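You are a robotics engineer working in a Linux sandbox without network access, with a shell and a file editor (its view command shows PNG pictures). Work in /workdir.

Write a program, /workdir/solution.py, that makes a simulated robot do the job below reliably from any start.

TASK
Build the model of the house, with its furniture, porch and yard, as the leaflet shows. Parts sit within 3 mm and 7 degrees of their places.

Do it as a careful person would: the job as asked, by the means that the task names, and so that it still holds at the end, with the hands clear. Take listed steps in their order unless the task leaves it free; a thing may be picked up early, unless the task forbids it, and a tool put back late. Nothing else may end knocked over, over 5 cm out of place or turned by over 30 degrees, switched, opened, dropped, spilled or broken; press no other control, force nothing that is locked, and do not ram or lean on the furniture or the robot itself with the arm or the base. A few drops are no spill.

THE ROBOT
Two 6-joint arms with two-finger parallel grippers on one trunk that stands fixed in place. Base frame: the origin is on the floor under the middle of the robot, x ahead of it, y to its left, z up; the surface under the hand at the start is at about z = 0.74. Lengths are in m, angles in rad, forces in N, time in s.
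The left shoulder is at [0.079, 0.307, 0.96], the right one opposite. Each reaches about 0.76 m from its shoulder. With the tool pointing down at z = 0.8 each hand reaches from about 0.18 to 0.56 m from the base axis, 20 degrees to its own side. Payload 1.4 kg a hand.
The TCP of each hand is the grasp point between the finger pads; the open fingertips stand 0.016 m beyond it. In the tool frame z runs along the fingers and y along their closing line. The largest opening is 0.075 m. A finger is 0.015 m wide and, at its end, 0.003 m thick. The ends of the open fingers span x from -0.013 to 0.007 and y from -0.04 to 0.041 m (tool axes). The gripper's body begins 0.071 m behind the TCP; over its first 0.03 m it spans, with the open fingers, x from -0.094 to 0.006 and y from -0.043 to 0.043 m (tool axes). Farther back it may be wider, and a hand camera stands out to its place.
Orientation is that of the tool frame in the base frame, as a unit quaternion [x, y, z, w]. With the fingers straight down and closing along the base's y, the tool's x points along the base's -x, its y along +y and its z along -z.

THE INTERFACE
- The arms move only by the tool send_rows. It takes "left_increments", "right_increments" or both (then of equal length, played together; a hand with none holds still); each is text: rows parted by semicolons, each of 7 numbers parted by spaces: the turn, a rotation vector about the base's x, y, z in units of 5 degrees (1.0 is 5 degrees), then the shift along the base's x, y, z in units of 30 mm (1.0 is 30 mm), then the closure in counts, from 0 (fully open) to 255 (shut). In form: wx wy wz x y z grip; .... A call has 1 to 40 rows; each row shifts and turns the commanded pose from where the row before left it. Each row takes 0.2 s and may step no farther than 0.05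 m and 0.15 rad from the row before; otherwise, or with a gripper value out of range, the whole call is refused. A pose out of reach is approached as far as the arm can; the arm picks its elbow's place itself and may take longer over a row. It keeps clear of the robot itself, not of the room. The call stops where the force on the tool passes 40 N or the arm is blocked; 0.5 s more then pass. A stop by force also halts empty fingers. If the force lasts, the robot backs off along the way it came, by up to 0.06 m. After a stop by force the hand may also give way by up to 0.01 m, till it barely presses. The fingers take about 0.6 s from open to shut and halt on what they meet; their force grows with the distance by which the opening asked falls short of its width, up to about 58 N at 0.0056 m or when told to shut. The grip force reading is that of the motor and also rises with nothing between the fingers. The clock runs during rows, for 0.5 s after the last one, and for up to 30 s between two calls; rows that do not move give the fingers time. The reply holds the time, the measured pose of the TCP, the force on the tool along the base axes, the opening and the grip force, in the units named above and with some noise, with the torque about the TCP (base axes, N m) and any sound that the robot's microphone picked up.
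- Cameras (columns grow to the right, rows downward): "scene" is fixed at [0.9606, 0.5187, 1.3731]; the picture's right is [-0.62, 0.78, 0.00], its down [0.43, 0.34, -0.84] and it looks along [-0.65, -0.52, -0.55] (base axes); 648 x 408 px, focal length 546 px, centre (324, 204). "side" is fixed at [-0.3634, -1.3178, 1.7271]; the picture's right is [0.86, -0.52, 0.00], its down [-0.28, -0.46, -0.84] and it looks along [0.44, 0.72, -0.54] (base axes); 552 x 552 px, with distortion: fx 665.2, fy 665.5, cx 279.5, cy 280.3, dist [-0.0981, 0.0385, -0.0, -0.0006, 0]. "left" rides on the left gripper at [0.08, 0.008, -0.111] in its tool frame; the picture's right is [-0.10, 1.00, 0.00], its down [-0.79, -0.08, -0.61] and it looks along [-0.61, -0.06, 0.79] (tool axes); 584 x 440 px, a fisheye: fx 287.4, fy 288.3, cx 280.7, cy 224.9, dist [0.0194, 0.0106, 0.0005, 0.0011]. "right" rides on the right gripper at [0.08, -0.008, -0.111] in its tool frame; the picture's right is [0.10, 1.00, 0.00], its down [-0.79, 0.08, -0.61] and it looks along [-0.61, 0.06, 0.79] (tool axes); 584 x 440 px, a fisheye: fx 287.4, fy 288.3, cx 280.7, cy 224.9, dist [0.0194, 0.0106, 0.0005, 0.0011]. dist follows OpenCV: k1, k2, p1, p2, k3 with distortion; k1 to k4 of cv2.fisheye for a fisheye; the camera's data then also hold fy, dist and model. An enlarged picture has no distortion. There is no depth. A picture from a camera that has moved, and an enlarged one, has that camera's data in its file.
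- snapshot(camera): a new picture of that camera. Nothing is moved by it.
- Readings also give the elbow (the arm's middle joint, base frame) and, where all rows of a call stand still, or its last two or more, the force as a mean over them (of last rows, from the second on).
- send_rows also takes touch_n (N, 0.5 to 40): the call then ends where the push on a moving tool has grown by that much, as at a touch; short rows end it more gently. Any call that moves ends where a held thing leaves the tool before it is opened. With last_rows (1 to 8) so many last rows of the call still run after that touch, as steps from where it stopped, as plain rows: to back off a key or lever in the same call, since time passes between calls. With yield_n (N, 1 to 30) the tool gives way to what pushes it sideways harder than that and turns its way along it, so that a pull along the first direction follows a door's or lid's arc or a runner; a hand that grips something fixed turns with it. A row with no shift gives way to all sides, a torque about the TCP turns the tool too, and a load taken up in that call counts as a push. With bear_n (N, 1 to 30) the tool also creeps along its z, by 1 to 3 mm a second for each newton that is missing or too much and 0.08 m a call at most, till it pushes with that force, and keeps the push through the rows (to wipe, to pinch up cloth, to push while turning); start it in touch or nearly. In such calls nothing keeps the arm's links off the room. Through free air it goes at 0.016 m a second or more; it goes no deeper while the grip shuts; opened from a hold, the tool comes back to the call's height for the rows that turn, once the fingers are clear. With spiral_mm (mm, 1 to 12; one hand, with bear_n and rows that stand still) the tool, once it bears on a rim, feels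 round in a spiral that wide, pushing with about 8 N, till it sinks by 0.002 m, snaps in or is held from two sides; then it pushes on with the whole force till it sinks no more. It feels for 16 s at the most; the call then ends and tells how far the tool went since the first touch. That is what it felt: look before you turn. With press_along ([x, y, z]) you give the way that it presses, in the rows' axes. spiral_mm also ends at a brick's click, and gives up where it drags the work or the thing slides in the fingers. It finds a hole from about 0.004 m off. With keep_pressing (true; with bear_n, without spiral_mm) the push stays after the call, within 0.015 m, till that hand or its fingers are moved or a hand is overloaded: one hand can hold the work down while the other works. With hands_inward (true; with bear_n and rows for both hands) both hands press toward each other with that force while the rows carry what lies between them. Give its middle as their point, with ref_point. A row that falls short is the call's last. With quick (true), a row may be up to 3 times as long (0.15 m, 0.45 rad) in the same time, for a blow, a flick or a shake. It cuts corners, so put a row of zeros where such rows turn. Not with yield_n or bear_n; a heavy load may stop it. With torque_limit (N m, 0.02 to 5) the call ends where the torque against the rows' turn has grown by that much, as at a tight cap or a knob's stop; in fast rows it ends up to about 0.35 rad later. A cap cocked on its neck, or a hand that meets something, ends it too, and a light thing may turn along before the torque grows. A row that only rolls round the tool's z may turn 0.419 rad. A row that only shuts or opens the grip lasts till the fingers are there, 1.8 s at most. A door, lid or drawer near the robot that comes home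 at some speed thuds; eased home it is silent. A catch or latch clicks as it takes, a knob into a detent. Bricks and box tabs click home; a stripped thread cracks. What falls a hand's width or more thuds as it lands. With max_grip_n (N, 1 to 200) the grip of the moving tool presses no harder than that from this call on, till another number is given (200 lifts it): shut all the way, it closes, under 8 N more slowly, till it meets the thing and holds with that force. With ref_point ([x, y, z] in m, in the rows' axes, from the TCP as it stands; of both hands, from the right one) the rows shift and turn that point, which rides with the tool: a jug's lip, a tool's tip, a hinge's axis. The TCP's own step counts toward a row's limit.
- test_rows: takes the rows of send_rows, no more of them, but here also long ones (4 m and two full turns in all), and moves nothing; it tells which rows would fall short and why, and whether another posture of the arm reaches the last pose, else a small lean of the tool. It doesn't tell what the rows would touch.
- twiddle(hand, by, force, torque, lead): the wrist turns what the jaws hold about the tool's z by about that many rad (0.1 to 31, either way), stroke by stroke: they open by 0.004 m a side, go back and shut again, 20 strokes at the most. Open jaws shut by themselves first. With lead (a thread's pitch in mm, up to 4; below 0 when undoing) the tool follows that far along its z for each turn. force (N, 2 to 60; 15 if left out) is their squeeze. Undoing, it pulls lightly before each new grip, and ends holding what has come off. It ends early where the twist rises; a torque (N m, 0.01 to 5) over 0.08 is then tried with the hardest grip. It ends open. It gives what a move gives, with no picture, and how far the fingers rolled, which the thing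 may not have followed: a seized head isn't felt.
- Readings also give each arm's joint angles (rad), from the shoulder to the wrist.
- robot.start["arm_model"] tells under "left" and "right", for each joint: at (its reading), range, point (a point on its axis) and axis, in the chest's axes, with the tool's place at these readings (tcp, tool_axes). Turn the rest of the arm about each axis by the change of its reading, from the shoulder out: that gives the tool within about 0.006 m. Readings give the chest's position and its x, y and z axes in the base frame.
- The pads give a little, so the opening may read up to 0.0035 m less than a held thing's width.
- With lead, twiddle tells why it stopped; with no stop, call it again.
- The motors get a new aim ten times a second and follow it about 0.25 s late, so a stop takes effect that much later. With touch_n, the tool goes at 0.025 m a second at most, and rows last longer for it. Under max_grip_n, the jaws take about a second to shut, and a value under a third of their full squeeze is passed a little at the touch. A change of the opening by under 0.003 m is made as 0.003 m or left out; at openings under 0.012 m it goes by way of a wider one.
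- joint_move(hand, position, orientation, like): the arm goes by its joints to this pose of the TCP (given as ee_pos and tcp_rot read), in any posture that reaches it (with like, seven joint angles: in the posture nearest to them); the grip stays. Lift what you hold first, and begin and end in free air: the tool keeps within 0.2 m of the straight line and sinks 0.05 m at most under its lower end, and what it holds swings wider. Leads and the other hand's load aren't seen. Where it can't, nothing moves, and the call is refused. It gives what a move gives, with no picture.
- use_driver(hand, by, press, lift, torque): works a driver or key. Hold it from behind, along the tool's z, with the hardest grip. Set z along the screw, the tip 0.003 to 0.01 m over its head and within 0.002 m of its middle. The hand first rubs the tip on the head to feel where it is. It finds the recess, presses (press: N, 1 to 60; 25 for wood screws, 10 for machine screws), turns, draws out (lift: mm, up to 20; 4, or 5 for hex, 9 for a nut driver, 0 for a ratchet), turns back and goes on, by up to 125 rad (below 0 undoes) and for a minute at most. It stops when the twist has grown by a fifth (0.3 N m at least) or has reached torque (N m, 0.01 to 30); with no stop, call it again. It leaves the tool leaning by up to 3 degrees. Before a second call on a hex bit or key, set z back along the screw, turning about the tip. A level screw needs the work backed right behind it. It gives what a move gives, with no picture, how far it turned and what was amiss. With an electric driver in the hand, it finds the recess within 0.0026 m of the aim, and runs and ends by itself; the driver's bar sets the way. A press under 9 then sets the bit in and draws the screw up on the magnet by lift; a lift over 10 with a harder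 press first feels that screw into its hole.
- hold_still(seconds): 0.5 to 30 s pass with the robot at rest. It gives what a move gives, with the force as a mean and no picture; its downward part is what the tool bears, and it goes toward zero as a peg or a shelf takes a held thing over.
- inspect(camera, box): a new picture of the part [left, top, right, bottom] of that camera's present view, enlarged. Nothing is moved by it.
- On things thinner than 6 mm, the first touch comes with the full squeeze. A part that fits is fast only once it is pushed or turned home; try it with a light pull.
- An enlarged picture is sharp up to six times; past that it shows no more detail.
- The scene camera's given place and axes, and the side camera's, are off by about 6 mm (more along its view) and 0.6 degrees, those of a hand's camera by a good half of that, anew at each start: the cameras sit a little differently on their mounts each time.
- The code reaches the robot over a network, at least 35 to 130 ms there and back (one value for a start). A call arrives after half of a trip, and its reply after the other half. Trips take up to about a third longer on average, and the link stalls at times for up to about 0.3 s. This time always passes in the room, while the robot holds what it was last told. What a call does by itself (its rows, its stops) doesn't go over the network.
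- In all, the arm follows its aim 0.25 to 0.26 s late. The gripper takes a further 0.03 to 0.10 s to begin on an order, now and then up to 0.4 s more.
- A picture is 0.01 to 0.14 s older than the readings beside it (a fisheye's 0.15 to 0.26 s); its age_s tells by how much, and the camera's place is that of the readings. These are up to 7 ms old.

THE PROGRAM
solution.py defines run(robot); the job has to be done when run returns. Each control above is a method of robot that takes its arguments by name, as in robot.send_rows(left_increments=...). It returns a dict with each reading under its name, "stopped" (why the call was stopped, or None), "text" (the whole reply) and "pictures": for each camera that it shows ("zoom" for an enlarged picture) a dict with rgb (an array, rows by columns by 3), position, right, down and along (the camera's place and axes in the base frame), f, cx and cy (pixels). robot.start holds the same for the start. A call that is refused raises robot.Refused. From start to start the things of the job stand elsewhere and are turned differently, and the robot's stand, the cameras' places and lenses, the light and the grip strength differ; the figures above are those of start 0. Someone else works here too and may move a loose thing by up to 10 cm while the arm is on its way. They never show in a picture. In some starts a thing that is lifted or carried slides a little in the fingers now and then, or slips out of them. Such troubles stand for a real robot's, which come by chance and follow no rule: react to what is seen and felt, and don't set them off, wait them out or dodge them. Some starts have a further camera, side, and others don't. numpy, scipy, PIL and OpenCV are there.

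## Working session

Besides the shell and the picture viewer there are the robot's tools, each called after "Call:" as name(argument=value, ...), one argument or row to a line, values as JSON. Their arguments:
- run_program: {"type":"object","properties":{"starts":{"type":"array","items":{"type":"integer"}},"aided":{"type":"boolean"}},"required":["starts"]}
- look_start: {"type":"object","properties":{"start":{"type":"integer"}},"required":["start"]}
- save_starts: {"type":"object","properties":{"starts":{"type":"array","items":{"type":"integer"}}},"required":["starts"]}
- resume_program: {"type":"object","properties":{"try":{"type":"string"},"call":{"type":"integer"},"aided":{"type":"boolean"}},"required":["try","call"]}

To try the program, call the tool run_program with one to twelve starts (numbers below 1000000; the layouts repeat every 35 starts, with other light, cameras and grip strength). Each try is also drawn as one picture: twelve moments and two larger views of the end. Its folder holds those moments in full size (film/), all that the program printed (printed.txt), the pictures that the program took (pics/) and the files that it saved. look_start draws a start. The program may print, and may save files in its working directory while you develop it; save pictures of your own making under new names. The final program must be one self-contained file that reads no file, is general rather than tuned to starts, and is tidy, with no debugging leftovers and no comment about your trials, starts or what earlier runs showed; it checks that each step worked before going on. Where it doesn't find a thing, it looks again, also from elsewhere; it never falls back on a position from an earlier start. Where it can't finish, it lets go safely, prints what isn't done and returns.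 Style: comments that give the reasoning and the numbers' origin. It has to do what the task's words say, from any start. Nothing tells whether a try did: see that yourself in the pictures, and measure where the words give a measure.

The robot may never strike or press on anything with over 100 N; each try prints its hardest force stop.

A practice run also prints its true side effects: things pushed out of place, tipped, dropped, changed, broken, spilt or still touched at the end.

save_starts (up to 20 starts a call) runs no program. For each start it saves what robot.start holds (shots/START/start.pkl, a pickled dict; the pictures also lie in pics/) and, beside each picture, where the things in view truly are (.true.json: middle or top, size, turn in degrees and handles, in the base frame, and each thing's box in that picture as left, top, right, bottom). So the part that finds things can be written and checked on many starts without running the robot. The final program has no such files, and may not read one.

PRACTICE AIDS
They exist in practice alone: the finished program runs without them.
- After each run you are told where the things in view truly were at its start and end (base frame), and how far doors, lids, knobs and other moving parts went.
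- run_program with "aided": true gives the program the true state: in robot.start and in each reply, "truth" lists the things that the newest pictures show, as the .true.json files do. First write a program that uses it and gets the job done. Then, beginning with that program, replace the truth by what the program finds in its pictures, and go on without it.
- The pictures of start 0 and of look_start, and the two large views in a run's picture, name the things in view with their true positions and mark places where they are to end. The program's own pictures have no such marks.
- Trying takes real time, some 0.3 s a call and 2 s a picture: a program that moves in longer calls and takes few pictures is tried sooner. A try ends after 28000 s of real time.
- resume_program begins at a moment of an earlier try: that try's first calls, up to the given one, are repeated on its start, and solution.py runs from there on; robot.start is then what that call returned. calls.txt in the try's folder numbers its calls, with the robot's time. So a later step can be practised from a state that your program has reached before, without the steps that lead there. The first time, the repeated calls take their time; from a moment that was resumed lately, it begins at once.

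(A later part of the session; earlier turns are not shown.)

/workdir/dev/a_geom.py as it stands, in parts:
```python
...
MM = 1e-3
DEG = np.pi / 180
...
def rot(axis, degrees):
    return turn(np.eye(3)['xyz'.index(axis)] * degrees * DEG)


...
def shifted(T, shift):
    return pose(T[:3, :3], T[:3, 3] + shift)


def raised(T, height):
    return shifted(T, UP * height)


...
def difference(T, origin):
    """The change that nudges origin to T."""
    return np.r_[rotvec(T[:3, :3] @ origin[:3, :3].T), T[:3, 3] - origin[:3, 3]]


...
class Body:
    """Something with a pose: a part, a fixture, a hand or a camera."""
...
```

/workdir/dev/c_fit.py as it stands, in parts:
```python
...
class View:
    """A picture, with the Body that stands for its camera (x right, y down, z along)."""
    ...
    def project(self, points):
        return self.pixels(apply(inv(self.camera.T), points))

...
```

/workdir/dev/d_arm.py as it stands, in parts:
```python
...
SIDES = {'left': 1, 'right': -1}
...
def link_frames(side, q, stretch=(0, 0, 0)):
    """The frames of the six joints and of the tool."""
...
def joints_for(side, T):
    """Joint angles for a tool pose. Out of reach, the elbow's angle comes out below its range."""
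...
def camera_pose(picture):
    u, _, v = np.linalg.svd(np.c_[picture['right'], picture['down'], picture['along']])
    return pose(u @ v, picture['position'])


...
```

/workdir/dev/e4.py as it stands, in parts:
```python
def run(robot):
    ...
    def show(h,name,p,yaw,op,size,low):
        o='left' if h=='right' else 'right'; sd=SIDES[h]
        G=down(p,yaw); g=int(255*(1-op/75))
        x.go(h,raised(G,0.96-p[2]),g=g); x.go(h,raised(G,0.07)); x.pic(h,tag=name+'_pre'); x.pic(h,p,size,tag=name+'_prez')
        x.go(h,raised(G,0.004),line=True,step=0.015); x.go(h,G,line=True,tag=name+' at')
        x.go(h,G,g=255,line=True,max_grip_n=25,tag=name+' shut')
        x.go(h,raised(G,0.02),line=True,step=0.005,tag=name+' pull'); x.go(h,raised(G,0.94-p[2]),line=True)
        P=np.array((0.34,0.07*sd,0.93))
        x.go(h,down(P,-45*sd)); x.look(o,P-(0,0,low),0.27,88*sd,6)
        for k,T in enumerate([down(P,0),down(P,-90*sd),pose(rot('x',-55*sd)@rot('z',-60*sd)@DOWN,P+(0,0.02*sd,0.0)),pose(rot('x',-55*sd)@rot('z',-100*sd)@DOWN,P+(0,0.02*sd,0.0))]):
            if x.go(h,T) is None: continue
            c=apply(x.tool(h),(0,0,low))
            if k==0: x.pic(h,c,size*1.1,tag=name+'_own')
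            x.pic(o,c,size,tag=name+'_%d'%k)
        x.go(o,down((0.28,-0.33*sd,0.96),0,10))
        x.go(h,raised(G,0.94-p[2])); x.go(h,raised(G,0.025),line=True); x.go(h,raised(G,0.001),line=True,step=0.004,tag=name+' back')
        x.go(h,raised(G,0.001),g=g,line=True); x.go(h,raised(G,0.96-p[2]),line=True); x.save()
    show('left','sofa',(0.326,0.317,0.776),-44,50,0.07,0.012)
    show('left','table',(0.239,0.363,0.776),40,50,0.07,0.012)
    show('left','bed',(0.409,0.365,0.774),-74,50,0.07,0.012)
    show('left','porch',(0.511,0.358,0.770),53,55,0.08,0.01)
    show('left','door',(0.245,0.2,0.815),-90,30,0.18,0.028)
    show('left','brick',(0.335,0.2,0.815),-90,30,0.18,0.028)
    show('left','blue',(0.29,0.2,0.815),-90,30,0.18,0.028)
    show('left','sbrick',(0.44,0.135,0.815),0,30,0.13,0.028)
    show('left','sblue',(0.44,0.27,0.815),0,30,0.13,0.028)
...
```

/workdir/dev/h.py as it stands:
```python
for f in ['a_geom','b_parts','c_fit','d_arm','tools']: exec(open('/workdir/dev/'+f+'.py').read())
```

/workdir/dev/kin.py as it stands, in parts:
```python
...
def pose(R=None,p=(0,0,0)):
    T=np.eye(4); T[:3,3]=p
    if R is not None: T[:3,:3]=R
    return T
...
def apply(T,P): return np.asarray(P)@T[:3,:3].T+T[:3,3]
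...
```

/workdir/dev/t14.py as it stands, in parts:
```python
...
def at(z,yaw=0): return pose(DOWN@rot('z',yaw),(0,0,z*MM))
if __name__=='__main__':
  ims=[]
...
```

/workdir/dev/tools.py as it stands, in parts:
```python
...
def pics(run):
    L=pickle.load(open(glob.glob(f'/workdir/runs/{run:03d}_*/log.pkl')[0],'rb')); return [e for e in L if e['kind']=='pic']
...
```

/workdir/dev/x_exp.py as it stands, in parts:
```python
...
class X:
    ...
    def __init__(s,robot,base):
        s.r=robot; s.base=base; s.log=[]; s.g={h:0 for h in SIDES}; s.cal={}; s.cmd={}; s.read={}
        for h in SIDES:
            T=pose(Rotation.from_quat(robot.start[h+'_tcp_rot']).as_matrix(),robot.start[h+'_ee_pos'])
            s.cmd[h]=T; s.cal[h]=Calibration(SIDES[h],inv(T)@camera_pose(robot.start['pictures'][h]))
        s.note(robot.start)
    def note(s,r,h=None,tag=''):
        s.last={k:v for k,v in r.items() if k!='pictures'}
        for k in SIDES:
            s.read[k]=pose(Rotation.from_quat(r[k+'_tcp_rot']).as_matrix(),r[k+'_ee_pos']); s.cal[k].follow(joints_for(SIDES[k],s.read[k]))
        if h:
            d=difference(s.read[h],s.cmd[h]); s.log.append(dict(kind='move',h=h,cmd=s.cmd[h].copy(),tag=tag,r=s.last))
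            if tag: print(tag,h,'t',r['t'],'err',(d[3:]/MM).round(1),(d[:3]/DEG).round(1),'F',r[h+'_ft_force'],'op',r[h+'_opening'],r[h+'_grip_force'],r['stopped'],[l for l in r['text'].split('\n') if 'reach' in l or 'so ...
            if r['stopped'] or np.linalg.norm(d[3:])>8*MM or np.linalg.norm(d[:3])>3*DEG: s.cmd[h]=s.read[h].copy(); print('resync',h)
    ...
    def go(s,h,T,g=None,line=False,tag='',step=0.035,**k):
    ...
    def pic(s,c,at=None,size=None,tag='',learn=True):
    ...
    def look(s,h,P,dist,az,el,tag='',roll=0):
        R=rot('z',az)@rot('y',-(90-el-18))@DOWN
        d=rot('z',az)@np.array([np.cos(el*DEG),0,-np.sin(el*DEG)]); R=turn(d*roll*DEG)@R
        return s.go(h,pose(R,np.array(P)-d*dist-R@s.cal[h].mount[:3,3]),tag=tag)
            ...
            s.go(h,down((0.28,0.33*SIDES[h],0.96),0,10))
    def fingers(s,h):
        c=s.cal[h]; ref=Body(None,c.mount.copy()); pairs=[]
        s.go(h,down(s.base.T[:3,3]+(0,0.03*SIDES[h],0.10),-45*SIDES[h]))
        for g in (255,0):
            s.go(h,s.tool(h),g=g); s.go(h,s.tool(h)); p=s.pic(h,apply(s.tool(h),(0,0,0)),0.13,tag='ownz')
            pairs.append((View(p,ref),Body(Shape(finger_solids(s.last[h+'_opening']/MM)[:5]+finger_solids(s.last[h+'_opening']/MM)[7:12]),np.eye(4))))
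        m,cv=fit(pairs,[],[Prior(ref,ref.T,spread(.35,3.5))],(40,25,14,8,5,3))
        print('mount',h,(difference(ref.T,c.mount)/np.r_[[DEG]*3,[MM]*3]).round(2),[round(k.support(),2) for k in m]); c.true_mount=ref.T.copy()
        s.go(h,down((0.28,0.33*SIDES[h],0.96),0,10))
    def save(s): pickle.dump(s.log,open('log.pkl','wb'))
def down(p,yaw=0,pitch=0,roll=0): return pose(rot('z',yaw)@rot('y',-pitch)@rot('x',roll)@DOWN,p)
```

View /workdir/v/a.png

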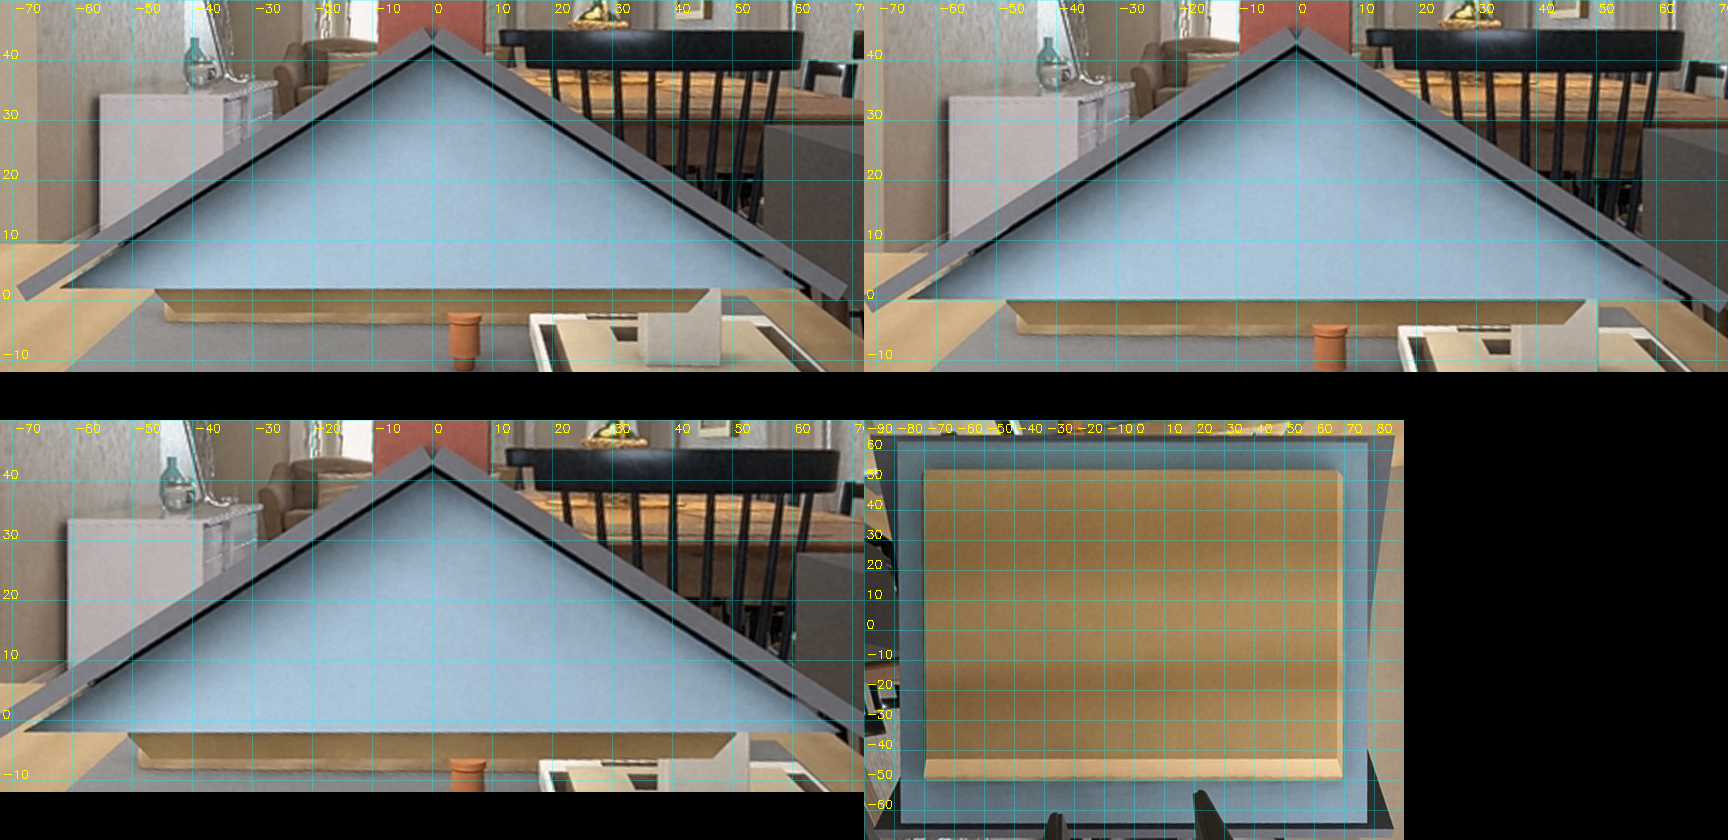

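View /workdir/v/b.png

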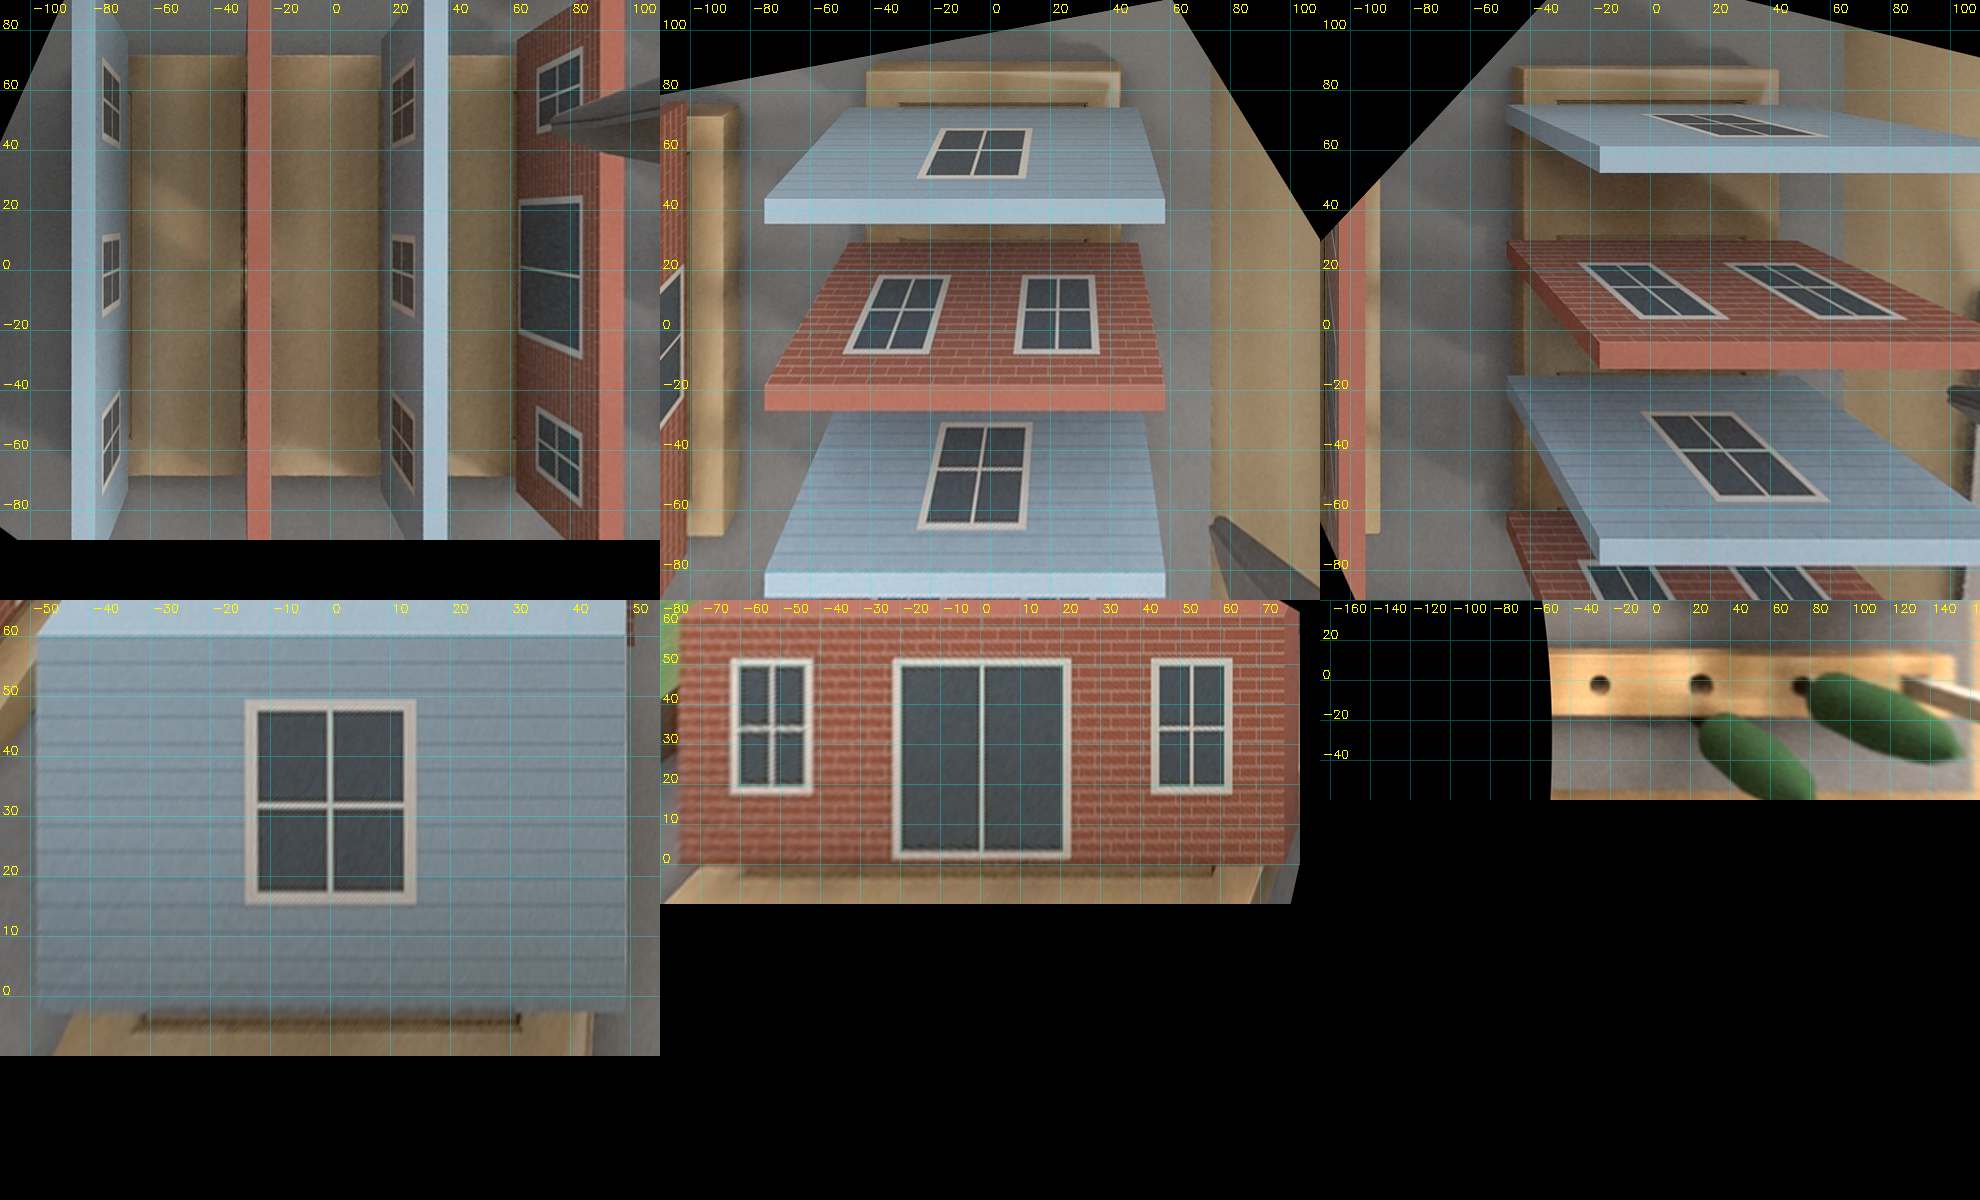

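```bash
cd /workdir/dev
cat > t18.py <<'E'
exec(open('h.py').read())
def truth(s):
    D={}
    for f in glob.glob(f'/workdir/shots/{s}/pics/*.true.json'):
        for t in json.load(open(f))['things']: D[(t['name'],tuple(t['centre']))]=t
    return list(D.values())
if __name__=='__main__':
  ims=[]
  for s in map(int,sys.argv[1:]):
    st=pickle.load(open(f'/workdir/shots/{s}/start.pkl','rb')); t=[t for t in truth(s) if 'doorway' in t['name']][0]; off=np.array(t['centre'])-(0.245,0.2,0.788)
    p=st['pictures']['side' if 'side' in st['pictures'] else 'scene']; v=View(p,Body(None,camera_pose(p)))
    T=pose(rot('z',-90),(0.4+off[0],off[1],0.745)); u=np.arange(-700,700,2.2); w=np.arange(450,-350,-2.2); U,W=np.meshgrid(u,w)
    im=cv2.remap(v.rgb,v.project(apply(T,np.stack([U,W,0*U],-1)*MM)).astype(np.float32),None,cv2.INTER_LINEAR)
    for a in range(-600,700,100): cv2.line(im,(int((a+700)/2.2),0),(int((a+700)/2.2),400),(0,255,255),1); cv2.putText(im,str(-a),(int((a+700)/2.2),10),0,.35,(255,255,0))
    for a in range(-300,450,100): cv2.line(im,(0,int((450-a)/2.2)),(700,int((450-a)/2.2)),(0,255,255),1); cv2.putText(im,str(a+400),(0,int((450-a)/2.2)),0,.35,(255,255,0))
    cv2.putText(im,f'{s} {(off*1000).round()[:2]}',(400,355),0,.6,(255,255,255),2); ims.append(im)
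  show(ims,3)
E
python3 - <<'E'
import pickle
print([s for s in range(35) if 'side' in pickle.load(open(f'/workdir/shots/{s}/start.pkl','rb'))['pictures']])
E
python3 t18.py 0 1 2 3 4 5 6 7 8 9 10 11
```

```text
[0, 1, 2, 3, 4, 5, 6, 7, 8, 9, 10, 11, 12, 13, 14, 15, 16, 17, 18, 19, 20, 21, 22, 23, 24, 25, 26, 27, 28, 29, 30, 31, 32, 33, 34]
```

View /workdir/v/a.png

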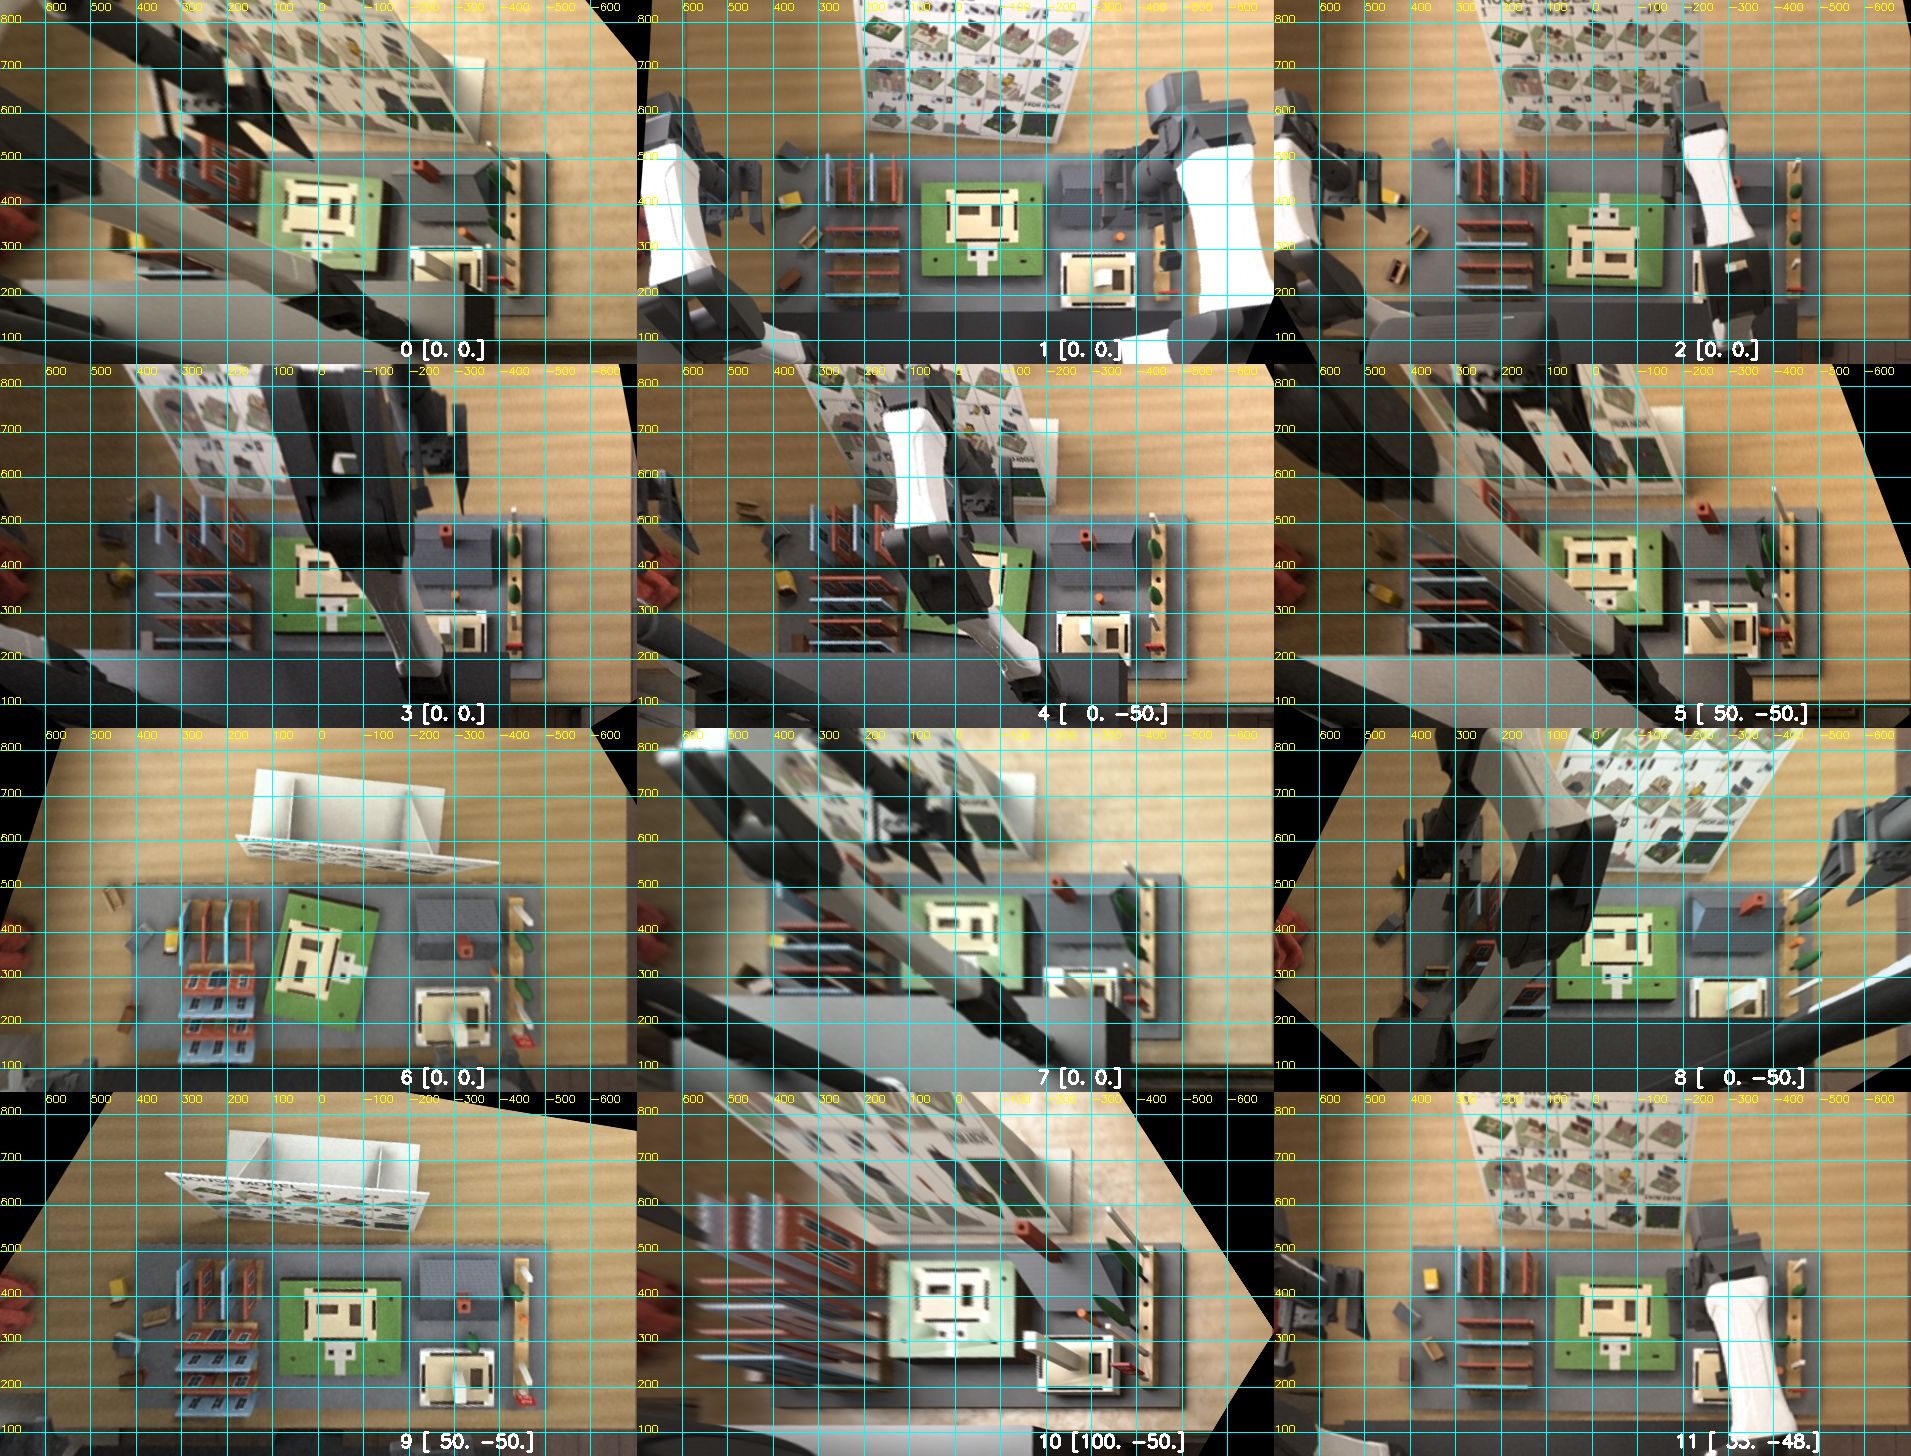

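```bash
cd /workdir/dev
python3 - <<'E'
s=open('x_exp.py').read()
i=s.index("    def fingers"); j=s.index("    def save")
s=s[:i]+'''    def fingers(s,h):
        s.cal[h].true_mount=pickle.load(open('/workdir/dev/mount1.pkl','rb'))[h]
'''+s[j:]
open('x_exp.py','w').write(s)
s=open('e4.py').read()
i=s.index("    show('left','sofa'")
s=s[:i].replace("x.go(h,raised(G,0.96-p[2]),g=g)","x.go(h,raised(G,0.94-p[2]),g=g)")+'''    show('left','table',(0.239,0.363,0.779),-50,50,0.07,0.014)
    x.go('left',down((0.28,0.33,0.96),0,10))
    show('right','floor',(0.235,-0.301,0.808),90,55,0.21,0.04)
    # platform pictures
    for P,az,el in (((0.15,-0.1,0.85),130,35),((0.15,-0.35,0.85),-120,30)):
        if x.look('right',P,0.3,az,el): x.pic('right',tag='plat')
    x.go('right',down((0.28,-0.33,0.96),0,10))
    for az in (-70,-110):
        if x.look('right',(0.21,-0.44,0.79),0.2,az,45): x.pic('right',(0.21,-0.44,0.79),0.08,tag='sign')
    x.go('right',down((0.28,-0.33,0.96),0,10))
    # friction: small steps
    x.go('right',down((0.37,-0.06,0.86),20),g=0); T0=x.cmd['right'].copy(); out=[]
    def step(d,n=1):
        x.cmd['right']=shifted(x.cmd['right'],np.array(d)*MM)
        r=robot.send_rows(right_increments='0 0 0 %.5f %.5f %.5f 0'%tuple(np.array(d)/30)+';0 0 0 0 0 0 0'*n); x.note(r)
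        out.append((x.cmd['right'].copy(),x.read['right'].copy(),r['right_ft_force'],r['right_joint angles']))
    for ax in range(3):
        for k in [1]*10+[-1]*16+[1]*6: step(np.eye(3)[ax]*0.5*k)
    pickle.dump(out,open('steps.pkl','wb')); print(x.last)
    # self-collision
    def rows(Ts):
        o=[]; c=x.cmd['right']
        for T in Ts: d=difference(T,c); c=T; o.append(' '.join('%.5f'%v for v in [*(d[:3]/DEG/5),*(d[3:]/.03)])+' 0')
        return ';'.join(o)
    res=[]
    for y in (-0.45,-0.3,-0.15):
        for z in (0.77,0.82,0.87,0.95):
            for yaw in (0,90,-90):
                Ts=[down((0.33,y,z),yaw)]+[down((xx,y,z),yaw) for xx in np.arange(0.30,0.12,-0.01)]
                r=robot.test_rows(right_increments=rows(Ts)); res.append((y,z,yaw,r['text']))
    print({k:v for k,v in r.items() if k!='pictures'}); pickle.dump(res,open('probe.pkl','wb')); x.save()
'''
open('e5.py','w').write(s)
E
cat a_geom.py b_parts.py c_fit.py d_arm.py x_exp.py e5.py > ../solution.py
```

```text
(no output)
```

Call:
run_program(
  starts=[1],
)

```text
start 1: the program ran to its end; ended at 315 s after 214 calls; force stops 0; side effects: none; picture: runs/010_start1/film.png
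truly, at the start (base frame, m): model lawn base middle [0.345, -0.05, 0.76], turned -90.0 degrees; brick doorway wall middle [0.245, 0.2, 0.788], turned -90.0 degrees; long brick wall middle [0.335, 0.2, 0.788], turned -90.0 degrees; short brick wall middle [0.44, 0.135, 0.788], turned 0.0 degrees; short brick wall middle [0.44, 0.225, 0.788], turned 0.0 degrees; long blue wall middle [0.2, 0.2, 0.788], turned -90.0 degrees; long blue wall middle [0.29, 0.2, 0.788], turned -90.0 degrees; short blue wall middle [0.44, 0.18, 0.788], turned 0.0 degrees; short blue wall middle [0.44, 0.27, 0.788], turned 0.0 degrees; tiny dining table middle [0.239, 0.363, 0.764], turned -140.0 degrees; tiny sofa middle [0.326, 0.317, 0.764], turned -44.0 degrees; tiny bed middle [0.409, 0.365, 0.764], turned 16.0 degrees; porch column middle [0.47, -0.44, 0.785], turned -90.0 degrees; porch column middle [0.26, -0.44, 0.785], turned -90.0 degrees; porch roof middle [0.511, 0.358, 0.761], turned -127.0 degrees; model tree middle [0.369, -0.461, 0.782], turned -140.0 degrees
truly, at the end (base frame, m): model lawn base middle [0.345, -0.05, 0.76], turned -90.0 degrees; brick doorway wall middle [0.245, 0.2, 0.788], turned -90.0 degrees; long brick wall middle [0.335, 0.2, 0.788], turned -90.0 degrees; short brick wall middle [0.44, 0.135, 0.788], turned 0.0 degrees; short brick wall middle [0.44, 0.225, 0.788], turned 0.0 degrees; long blue wall middle [0.2, 0.2, 0.788], turned -90.0 degrees; long blue wall middle [0.29, 0.2, 0.788], turned -90.0 degrees; short blue wall middle [0.44, 0.18, 0.788], turned 0.0 degrees; short blue wall middle [0.44, 0.27, 0.788], turned 0.0 degrees; tiny dining table middle [0.243, 0.362, 0.764], turned -140.0 degrees; tiny sofa middle [0.326, 0.317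, 0.764], turned -44.0 degrees; tiny bed middle [0.409, 0.365, 0.764], turned 16.0 degrees; porch column middle [0.47, -0.44, 0.785], turned -90.0 degrees; porch column middle [0.26, -0.44, 0.785], turned -90.0 degrees; porch roof middle [0.511, 0.358, 0.761], turned -127.0 degrees; model tree middle [0.369, -0.461, 0.782], turned -140.0 degrees
t 141.8 err [-2.  -2.1 -2.7] [0.  0.4 0.1] F [-0.3, -0.1, -1.9] op 0.0318 22.7 None []
resync right
floor back right t 190.5 err [0.9 3.7 7.1] [1.8 1.  0.7] F [0.3, -0.5, 0.2] op 0.0318 22.4 None []
resync right
UNREACHABLE  [ 0.29165058 -0.20953982  2.03538081  1.55063704  0.99353972 -2.05967379]
UNREACHABLE  [0.58942938 0.00535148 1.95917591 1.80051141 1.87678742 2.7873862 ]
{'stopped': None, 'text': "t: 313.1\nleft_ee_pos: [0.284, 0.3277, 0.9648]\nleft_tcp_rot: [0.017, 0.993, 0.011, 0.118]\nleft_ft_force: [-0.9, 0.6, 0.4]\nleft_wrist_torque: [-0.01, 0.0, 0.01]\nleft_opening: 0.0502\nleft_grip_force: 0.0\nleft_joint angles: [-0.101, -0.23, 0.0, 2.075, 1.061, 1.564, -0.134]\nleft_elbow: [0.0199, 0.2961, 1.2169]\nright_ee_pos: [0.3667, -0.0517, 0.8615]\nright_tcp_rot: [-0.172, 0.985, 0.01, 0.027]\nright_ft_force: [0.2, 0.0, -0.3]\nright_wrist_torque: [0.01, -0.01, 0.02]\nright_opening: 0.0748\nright_grip_force: 0.0\nright_joint angles: [0.651, 0.646, 0.0, 1.431, 1.005, 1.58, 0.305]\nright_elbow: [0.202, -0.192, 1.171]\nright joints allow a turn about the tool's z of: [1.745, -2.443]\nchest position: [-0.0001, 0.0001, 0.96]\nchest axes: [[1.0, 0.0, 0.0], [0.0, 1.0, 0.0], [0.0, 0.0, 1.0]]", 't': 313.1, 'left_ee_pos': [0.284, 0.3277, 0.9648], 'left_tcp_rot': [0.017, 0.993, 0.011, 0.118], 'left_ft_force': [-0.9, 0.6, 0.4], 'left_wrist_torque': [-0.01, 0.0, 0.01], 'left_opening': 0.0502, 'left_grip_force': 0.0, 'left_joint angles': [-0.101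, -0.23, 0.0, 2.075, 1.061, 1.564, -0.134], 'left_elbow': [0.0199, 0.2961, 1.2169], 'right_ee_pos': [0.3667, -0.0517, 0.8615], 'right_tcp_rot': [-0.172, 0.985, 0.01, 0.027], 'right_ft_force': [0.2, 0.0, -0.3], 'right_wrist_torque': [0.01, -0.01, 0.02], 'right_opening': 0.0748, 'right_grip_force': 0.0, 'right_joint angles': [0.651, 0.646, 0.0, 1.431, 1.005, 1.58, 0.305], 'right_elbow': [0.202, -0.192, 1.171], "right joints allow a turn about the tool's z of": [1.745, -2.443], 'chest position': [-0.0001, 0.0001, 0.96], 'chest axes': [[1.0, 0.0, 0.0], [0.0, 1.0, 0.0], [0.0, 0.0, 1.0]]}
{'stopped': None, 'text': 'right hand would fall short: row 8, 9, 10, 11, 12, 13, 14, 15, 16, 17, 18, 19 (row 8: joint 6 at its end (1 is at the shoulder); short by 0.011 m and 0.0 rad; no clear posture reaches the last pose from here)', 'right hand would fall short': 'row 8, 9, 10, 11, 12, 13, 14, 15, 16, 17, 18, 19 (row 8: joint 6 at its end (1 is at the shoulder); short by 0.011 m and 0.0 rad; no clear posture reaches the last pose from here)'}
```

```bash
cd /workdir/dev; cat > t19.py <<'E'
exec(open('h.py').read())
import re
R=pickle.load(open('../runs/010_start1/probe.pkl','rb'))
for y,z,yaw,t in R:
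    m=re.search(r'\(row (\d+): ([^;]*); short by ([\d.]+)',t)
    print((y,z,yaw), 'ok' if not m else '%.3f %s'%(0.32-0.01*int(m[1])+float(m[3]),m[2][:22]),end=' | ' if yaw!=-90 else '\n')
S=pickle.load(open('../runs/010_start1/steps.pkl','rb'))
c=np.array([s[0][:3,3] for s in S])/MM; r=np.array([s[1][:3,3] for s in S])/MM
im=np.full((500,1400,3),255,np.uint8)
for k,col in enumerate([(255,0,0),(0,160,0),(0,0,255)]):
    for a,th in ((c,1),(r,2)): cv2.polylines(im,[np.c_[np.arange(len(a))*14+10,250-(a[:,k]-c[-1,k])*35].astype(np.int32)],False,col,th)
qc=np.array([joints_for(-1,s[0]) for s in S]); qr=np.array([np.delete(s[3],2) for s in S]); print(((qr-qc).min(0)*1e3).round(1),((qr-qc).max(0)*1e3).round(1))
E=pics(10); print({k:v for k,v in E[0]['p'].items() if k!='rgb'})
G=lambda t:[e for e in E if e['tag']==t]
show([im],name='b')
show([cv2.resize(e['p']['rgb'],None,fx=.55,fy=.55,interpolation=cv2.INTER_AREA) for n in ('table','floor') for k in ('own','0','1','2','3') for e in G(n+'_'+k)]+[cv2.resize(e['p']['rgb'],None,fx=.55,fy=.55,interpolation=cv2.INTER_AREA) for e in G('plat')+G('sign')],5)
E
python3 t19.py
```

```text
(-0.45, 0.77, 0) 0.170 the arm would meet the | (-0.45, 0.77, 90) 0.260 joint 6 at its end (1  | (-0.45, 0.77, -90) ok
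(-0.45, 0.82, 0) 0.171 the arm would meet the | (-0.45, 0.82, 90) 0.260 joint 6 at its end (1  | (-0.45, 0.82, -90) ok
(-0.45, 0.87, 0) 0.170 the arm would meet the | (-0.45, 0.87, 90) 0.260 joint 6 at its end (1  | (-0.45, 0.87, -90) ok
(-0.45, 0.95, 0) ok | (-0.45, 0.95, 90) 0.260 joint 6 at its end (1  | (-0.45, 0.95, -90) ok
(-0.3, 0.77, 0) 0.207 the arm would meet the | (-0.3, 0.77, 90) 0.228 the arm would meet the | (-0.3, 0.77, -90) 0.227 the arm would meet the
(-0.3, 0.82, 0) 0.229 the arm would meet the | (-0.3, 0.82, 90) 0.221 the arm would meet the | (-0.3, 0.82, -90) 0.221 the arm would meet the
(-0.3, 0.87, 0) 0.225 the arm would meet the | (-0.3, 0.87, 90) 0.205 the arm would meet the | (-0.3, 0.87, -90) 0.205 the arm would meet the
(-0.3, 0.95, 0) 0.161 the arm would meet the | (-0.3, 0.95, 90) 0.175 the arm would meet the | (-0.3, 0.95, -90) 0.175 the arm would meet the
(-0.15, 0.77, 0) 0.171 the arm would meet the | (-0.15, 0.77, 90) 0.228 the arm would meet the | (-0.15, 0.77, -90) 0.251 joint 6 at its end (1 
(-0.15, 0.82, 0) 0.172 the arm would meet the | (-0.15, 0.82, 90) 0.221 the arm would meet the | (-0.15, 0.82, -90) 0.251 joint 6 at its end (1 
(-0.15, 0.87, 0) 0.171 the arm would meet the | (-0.15, 0.87, 90) 0.205 the arm would meet the | (-0.15, 0.87, -90) 0.251 joint 6 at its end (1 
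(-0.15, 0.95, 0) ok | (-0.15, 0.95, 90) ok | (-0.15, 0.95, -90) 0.251 joint 6 at its end (1 
[-5.6 -8.9 -5.5 -7.9 -0.8 -6.9] [ 2.9  9.8 11.5 10.3  1.8  2.6]
{'position': array([ 0.256, -0.085,  1.036]), 'right': array([-0.429,  0.903, -0.003]), 'down': array([0.695, 0.333, 0.637]), 'along': array([ 0.577,  0.272, -0.77 ]), 'f': 287.4, 'cx': 280.7, 'cy': 224.9, 'fy': 288.3, 'dist': array([0.019, 0.011, 0.001, 0.001]), 'model': 'fisheye', 'age_s': 0.218}
```

View /workdir/v/a.png

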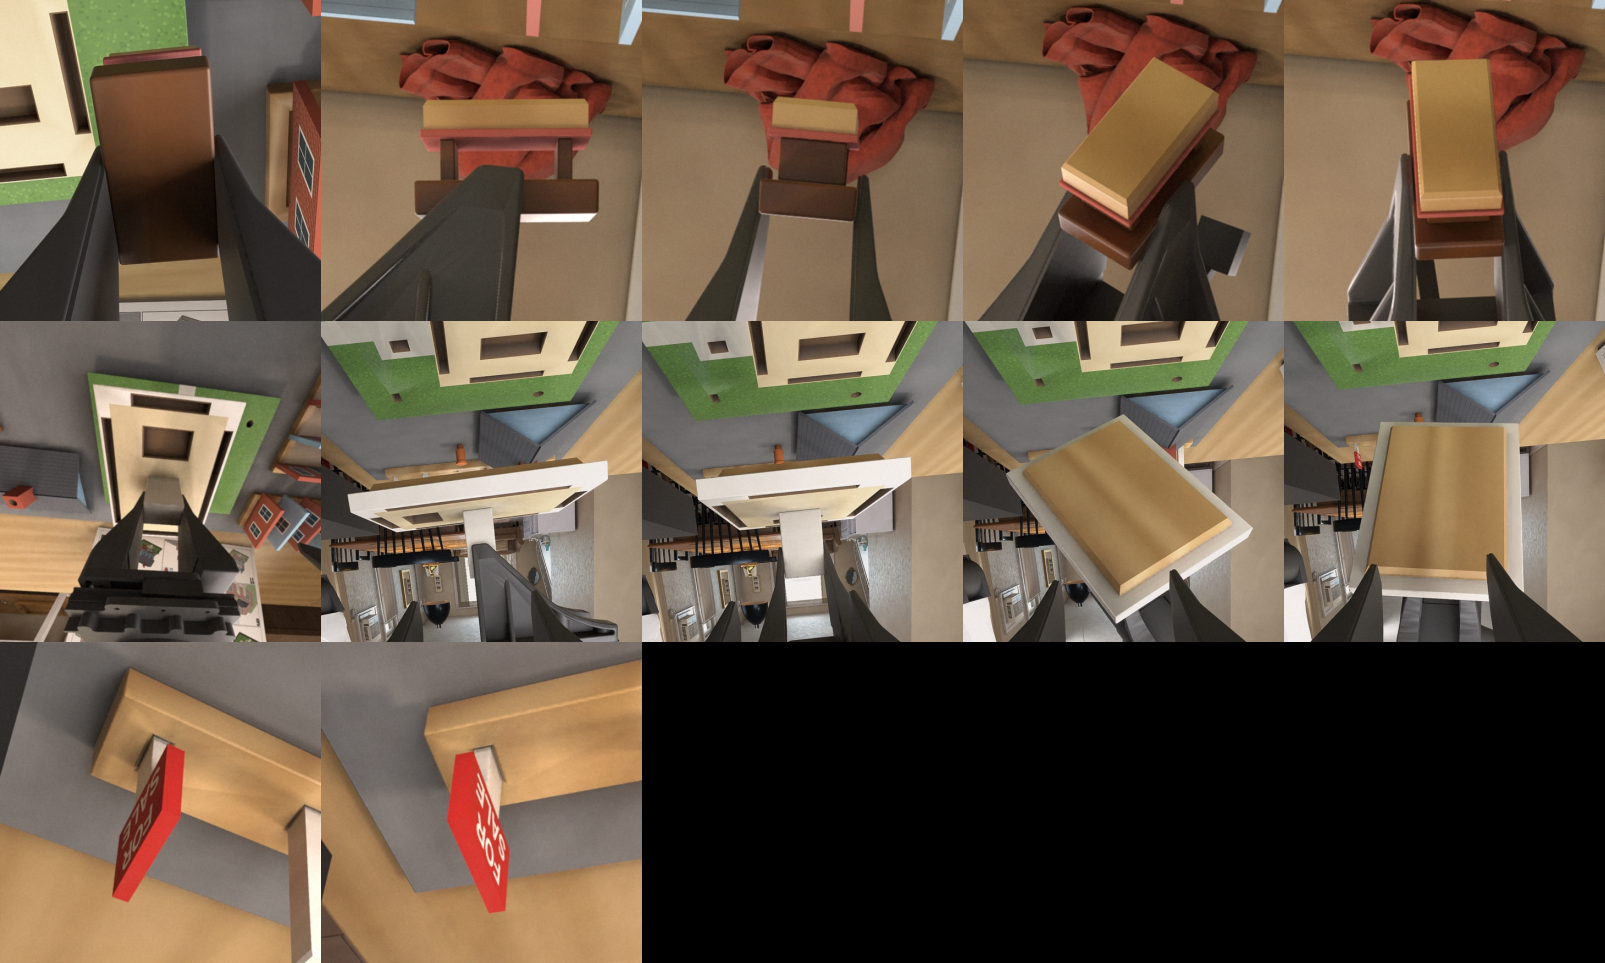

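View /workdir/v/b.png

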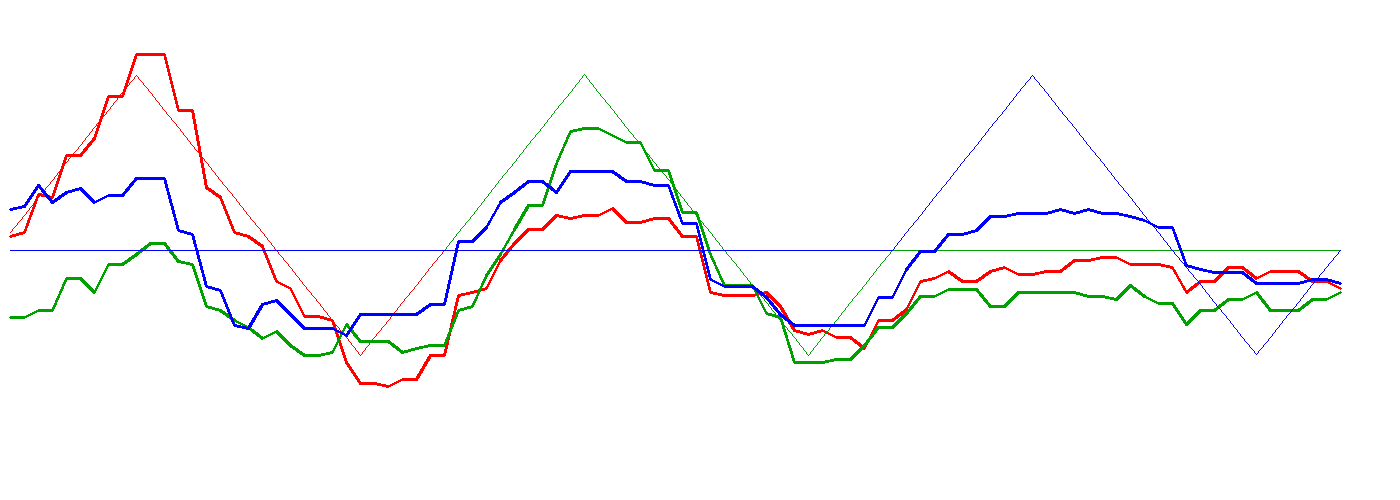

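```bash
cd /workdir/dev; cat >> tools.py <<'E'
def plot(series,w=700,h=230,scale=None):
    im=np.full((h,w,3),255,np.uint8); lo=min(np.min(s) for s in series); hi=max(np.max(s) for s in series)
    for s,col in zip(series,[(255,0,0),(0,0,255),(0,160,0),(200,120,0),(150,0,150),(0,150,150)]):
        cv2.polylines(im,[np.c_[np.arange(len(s))*(w-20)/len(s)+10,h-10-(np.array(s)-lo)/(hi-lo+1e-9)*(h-20)].astype(np.int32)],False,col,1,cv2.LINE_AA)
    cv2.putText(im,'%.1f..%.1f'%(lo,hi),(2,12),0,.45,(0,0,0)); return im
def qread(r,h):
    sd=SIDES[h]; T=pose(Rotation.from_quat(r[h+'_tcp_rot']).as_matrix(),r[h+'_ee_pos']); return qfuse(sd,T,np.delete(r[h+'_joint angles'],2))
def qfuse(sd,T,q):
    F=link_frames(sd,q)[-1]; J=np.array([difference(link_frames(sd,q+d)[-1],F) for d in np.eye(6)*1e-5]).T/1e-5; w=1/np.r_[[.6e-3]*3,[.06e-3]*3]
    return q+np.linalg.lstsq(np.vstack([J*w[:,None],np.eye(6)/.3e-3]),np.r_[difference(T,F)*w,np.zeros(6)],rcond=None)[0]
E
cat > t19.py <<'E'
exec(open('h.py').read())
S=pickle.load(open('../runs/010_start1/steps.pkl','rb'))
qc=np.array([joints_for(-1,s[0]) for s in S]); qr=np.array([qfuse(-1,s[1],np.delete(s[3],2)) for s in S])
print(np.array([qr[i]-np.delete(S[i][3],2) for i in range(len(S))]).mean(0)*1e3)
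show([plot([(qc[:,j]-qc[0,j])*1e3,(qr[:,j]-qc[0,j])*1e3]) for j in range(6)],2)
print(np.array([s[2] for s in S])[::4].T)
E
python3 t19.py
```

```text
[ 0.018 -0.153 -0.089 -0.017 -0.115  0.061]
[[-0.3 -1.4 -1.9  0.3  1.   1.2  1.6  0.5 -0.9 -2.7 -2.4  0.6  0.6  0.4  1.4  0.4 -1.  -1.  -0.6  1.1  0.1  0.8  0.1  0.7]
 [-1.4 -0.5 -1.3  0.9  1.4  0.   0.4  1.4 -1.3 -2.  -2.8  0.2  0.8  1.1  2.4  0.8 -0.5 -1.3  0.6  0.5  0.6  0.7  1.3 -0.2]
 [-0.5  0.2  0.5  0.5  0.1 -0.5  0.2 -0.5  0.   0.1  0.1  0.8  0.2  0.5 -0.2  0.4 -0.8 -0.8 -0.5  0.5  0.7  0.  -0.1  0.7]]
```

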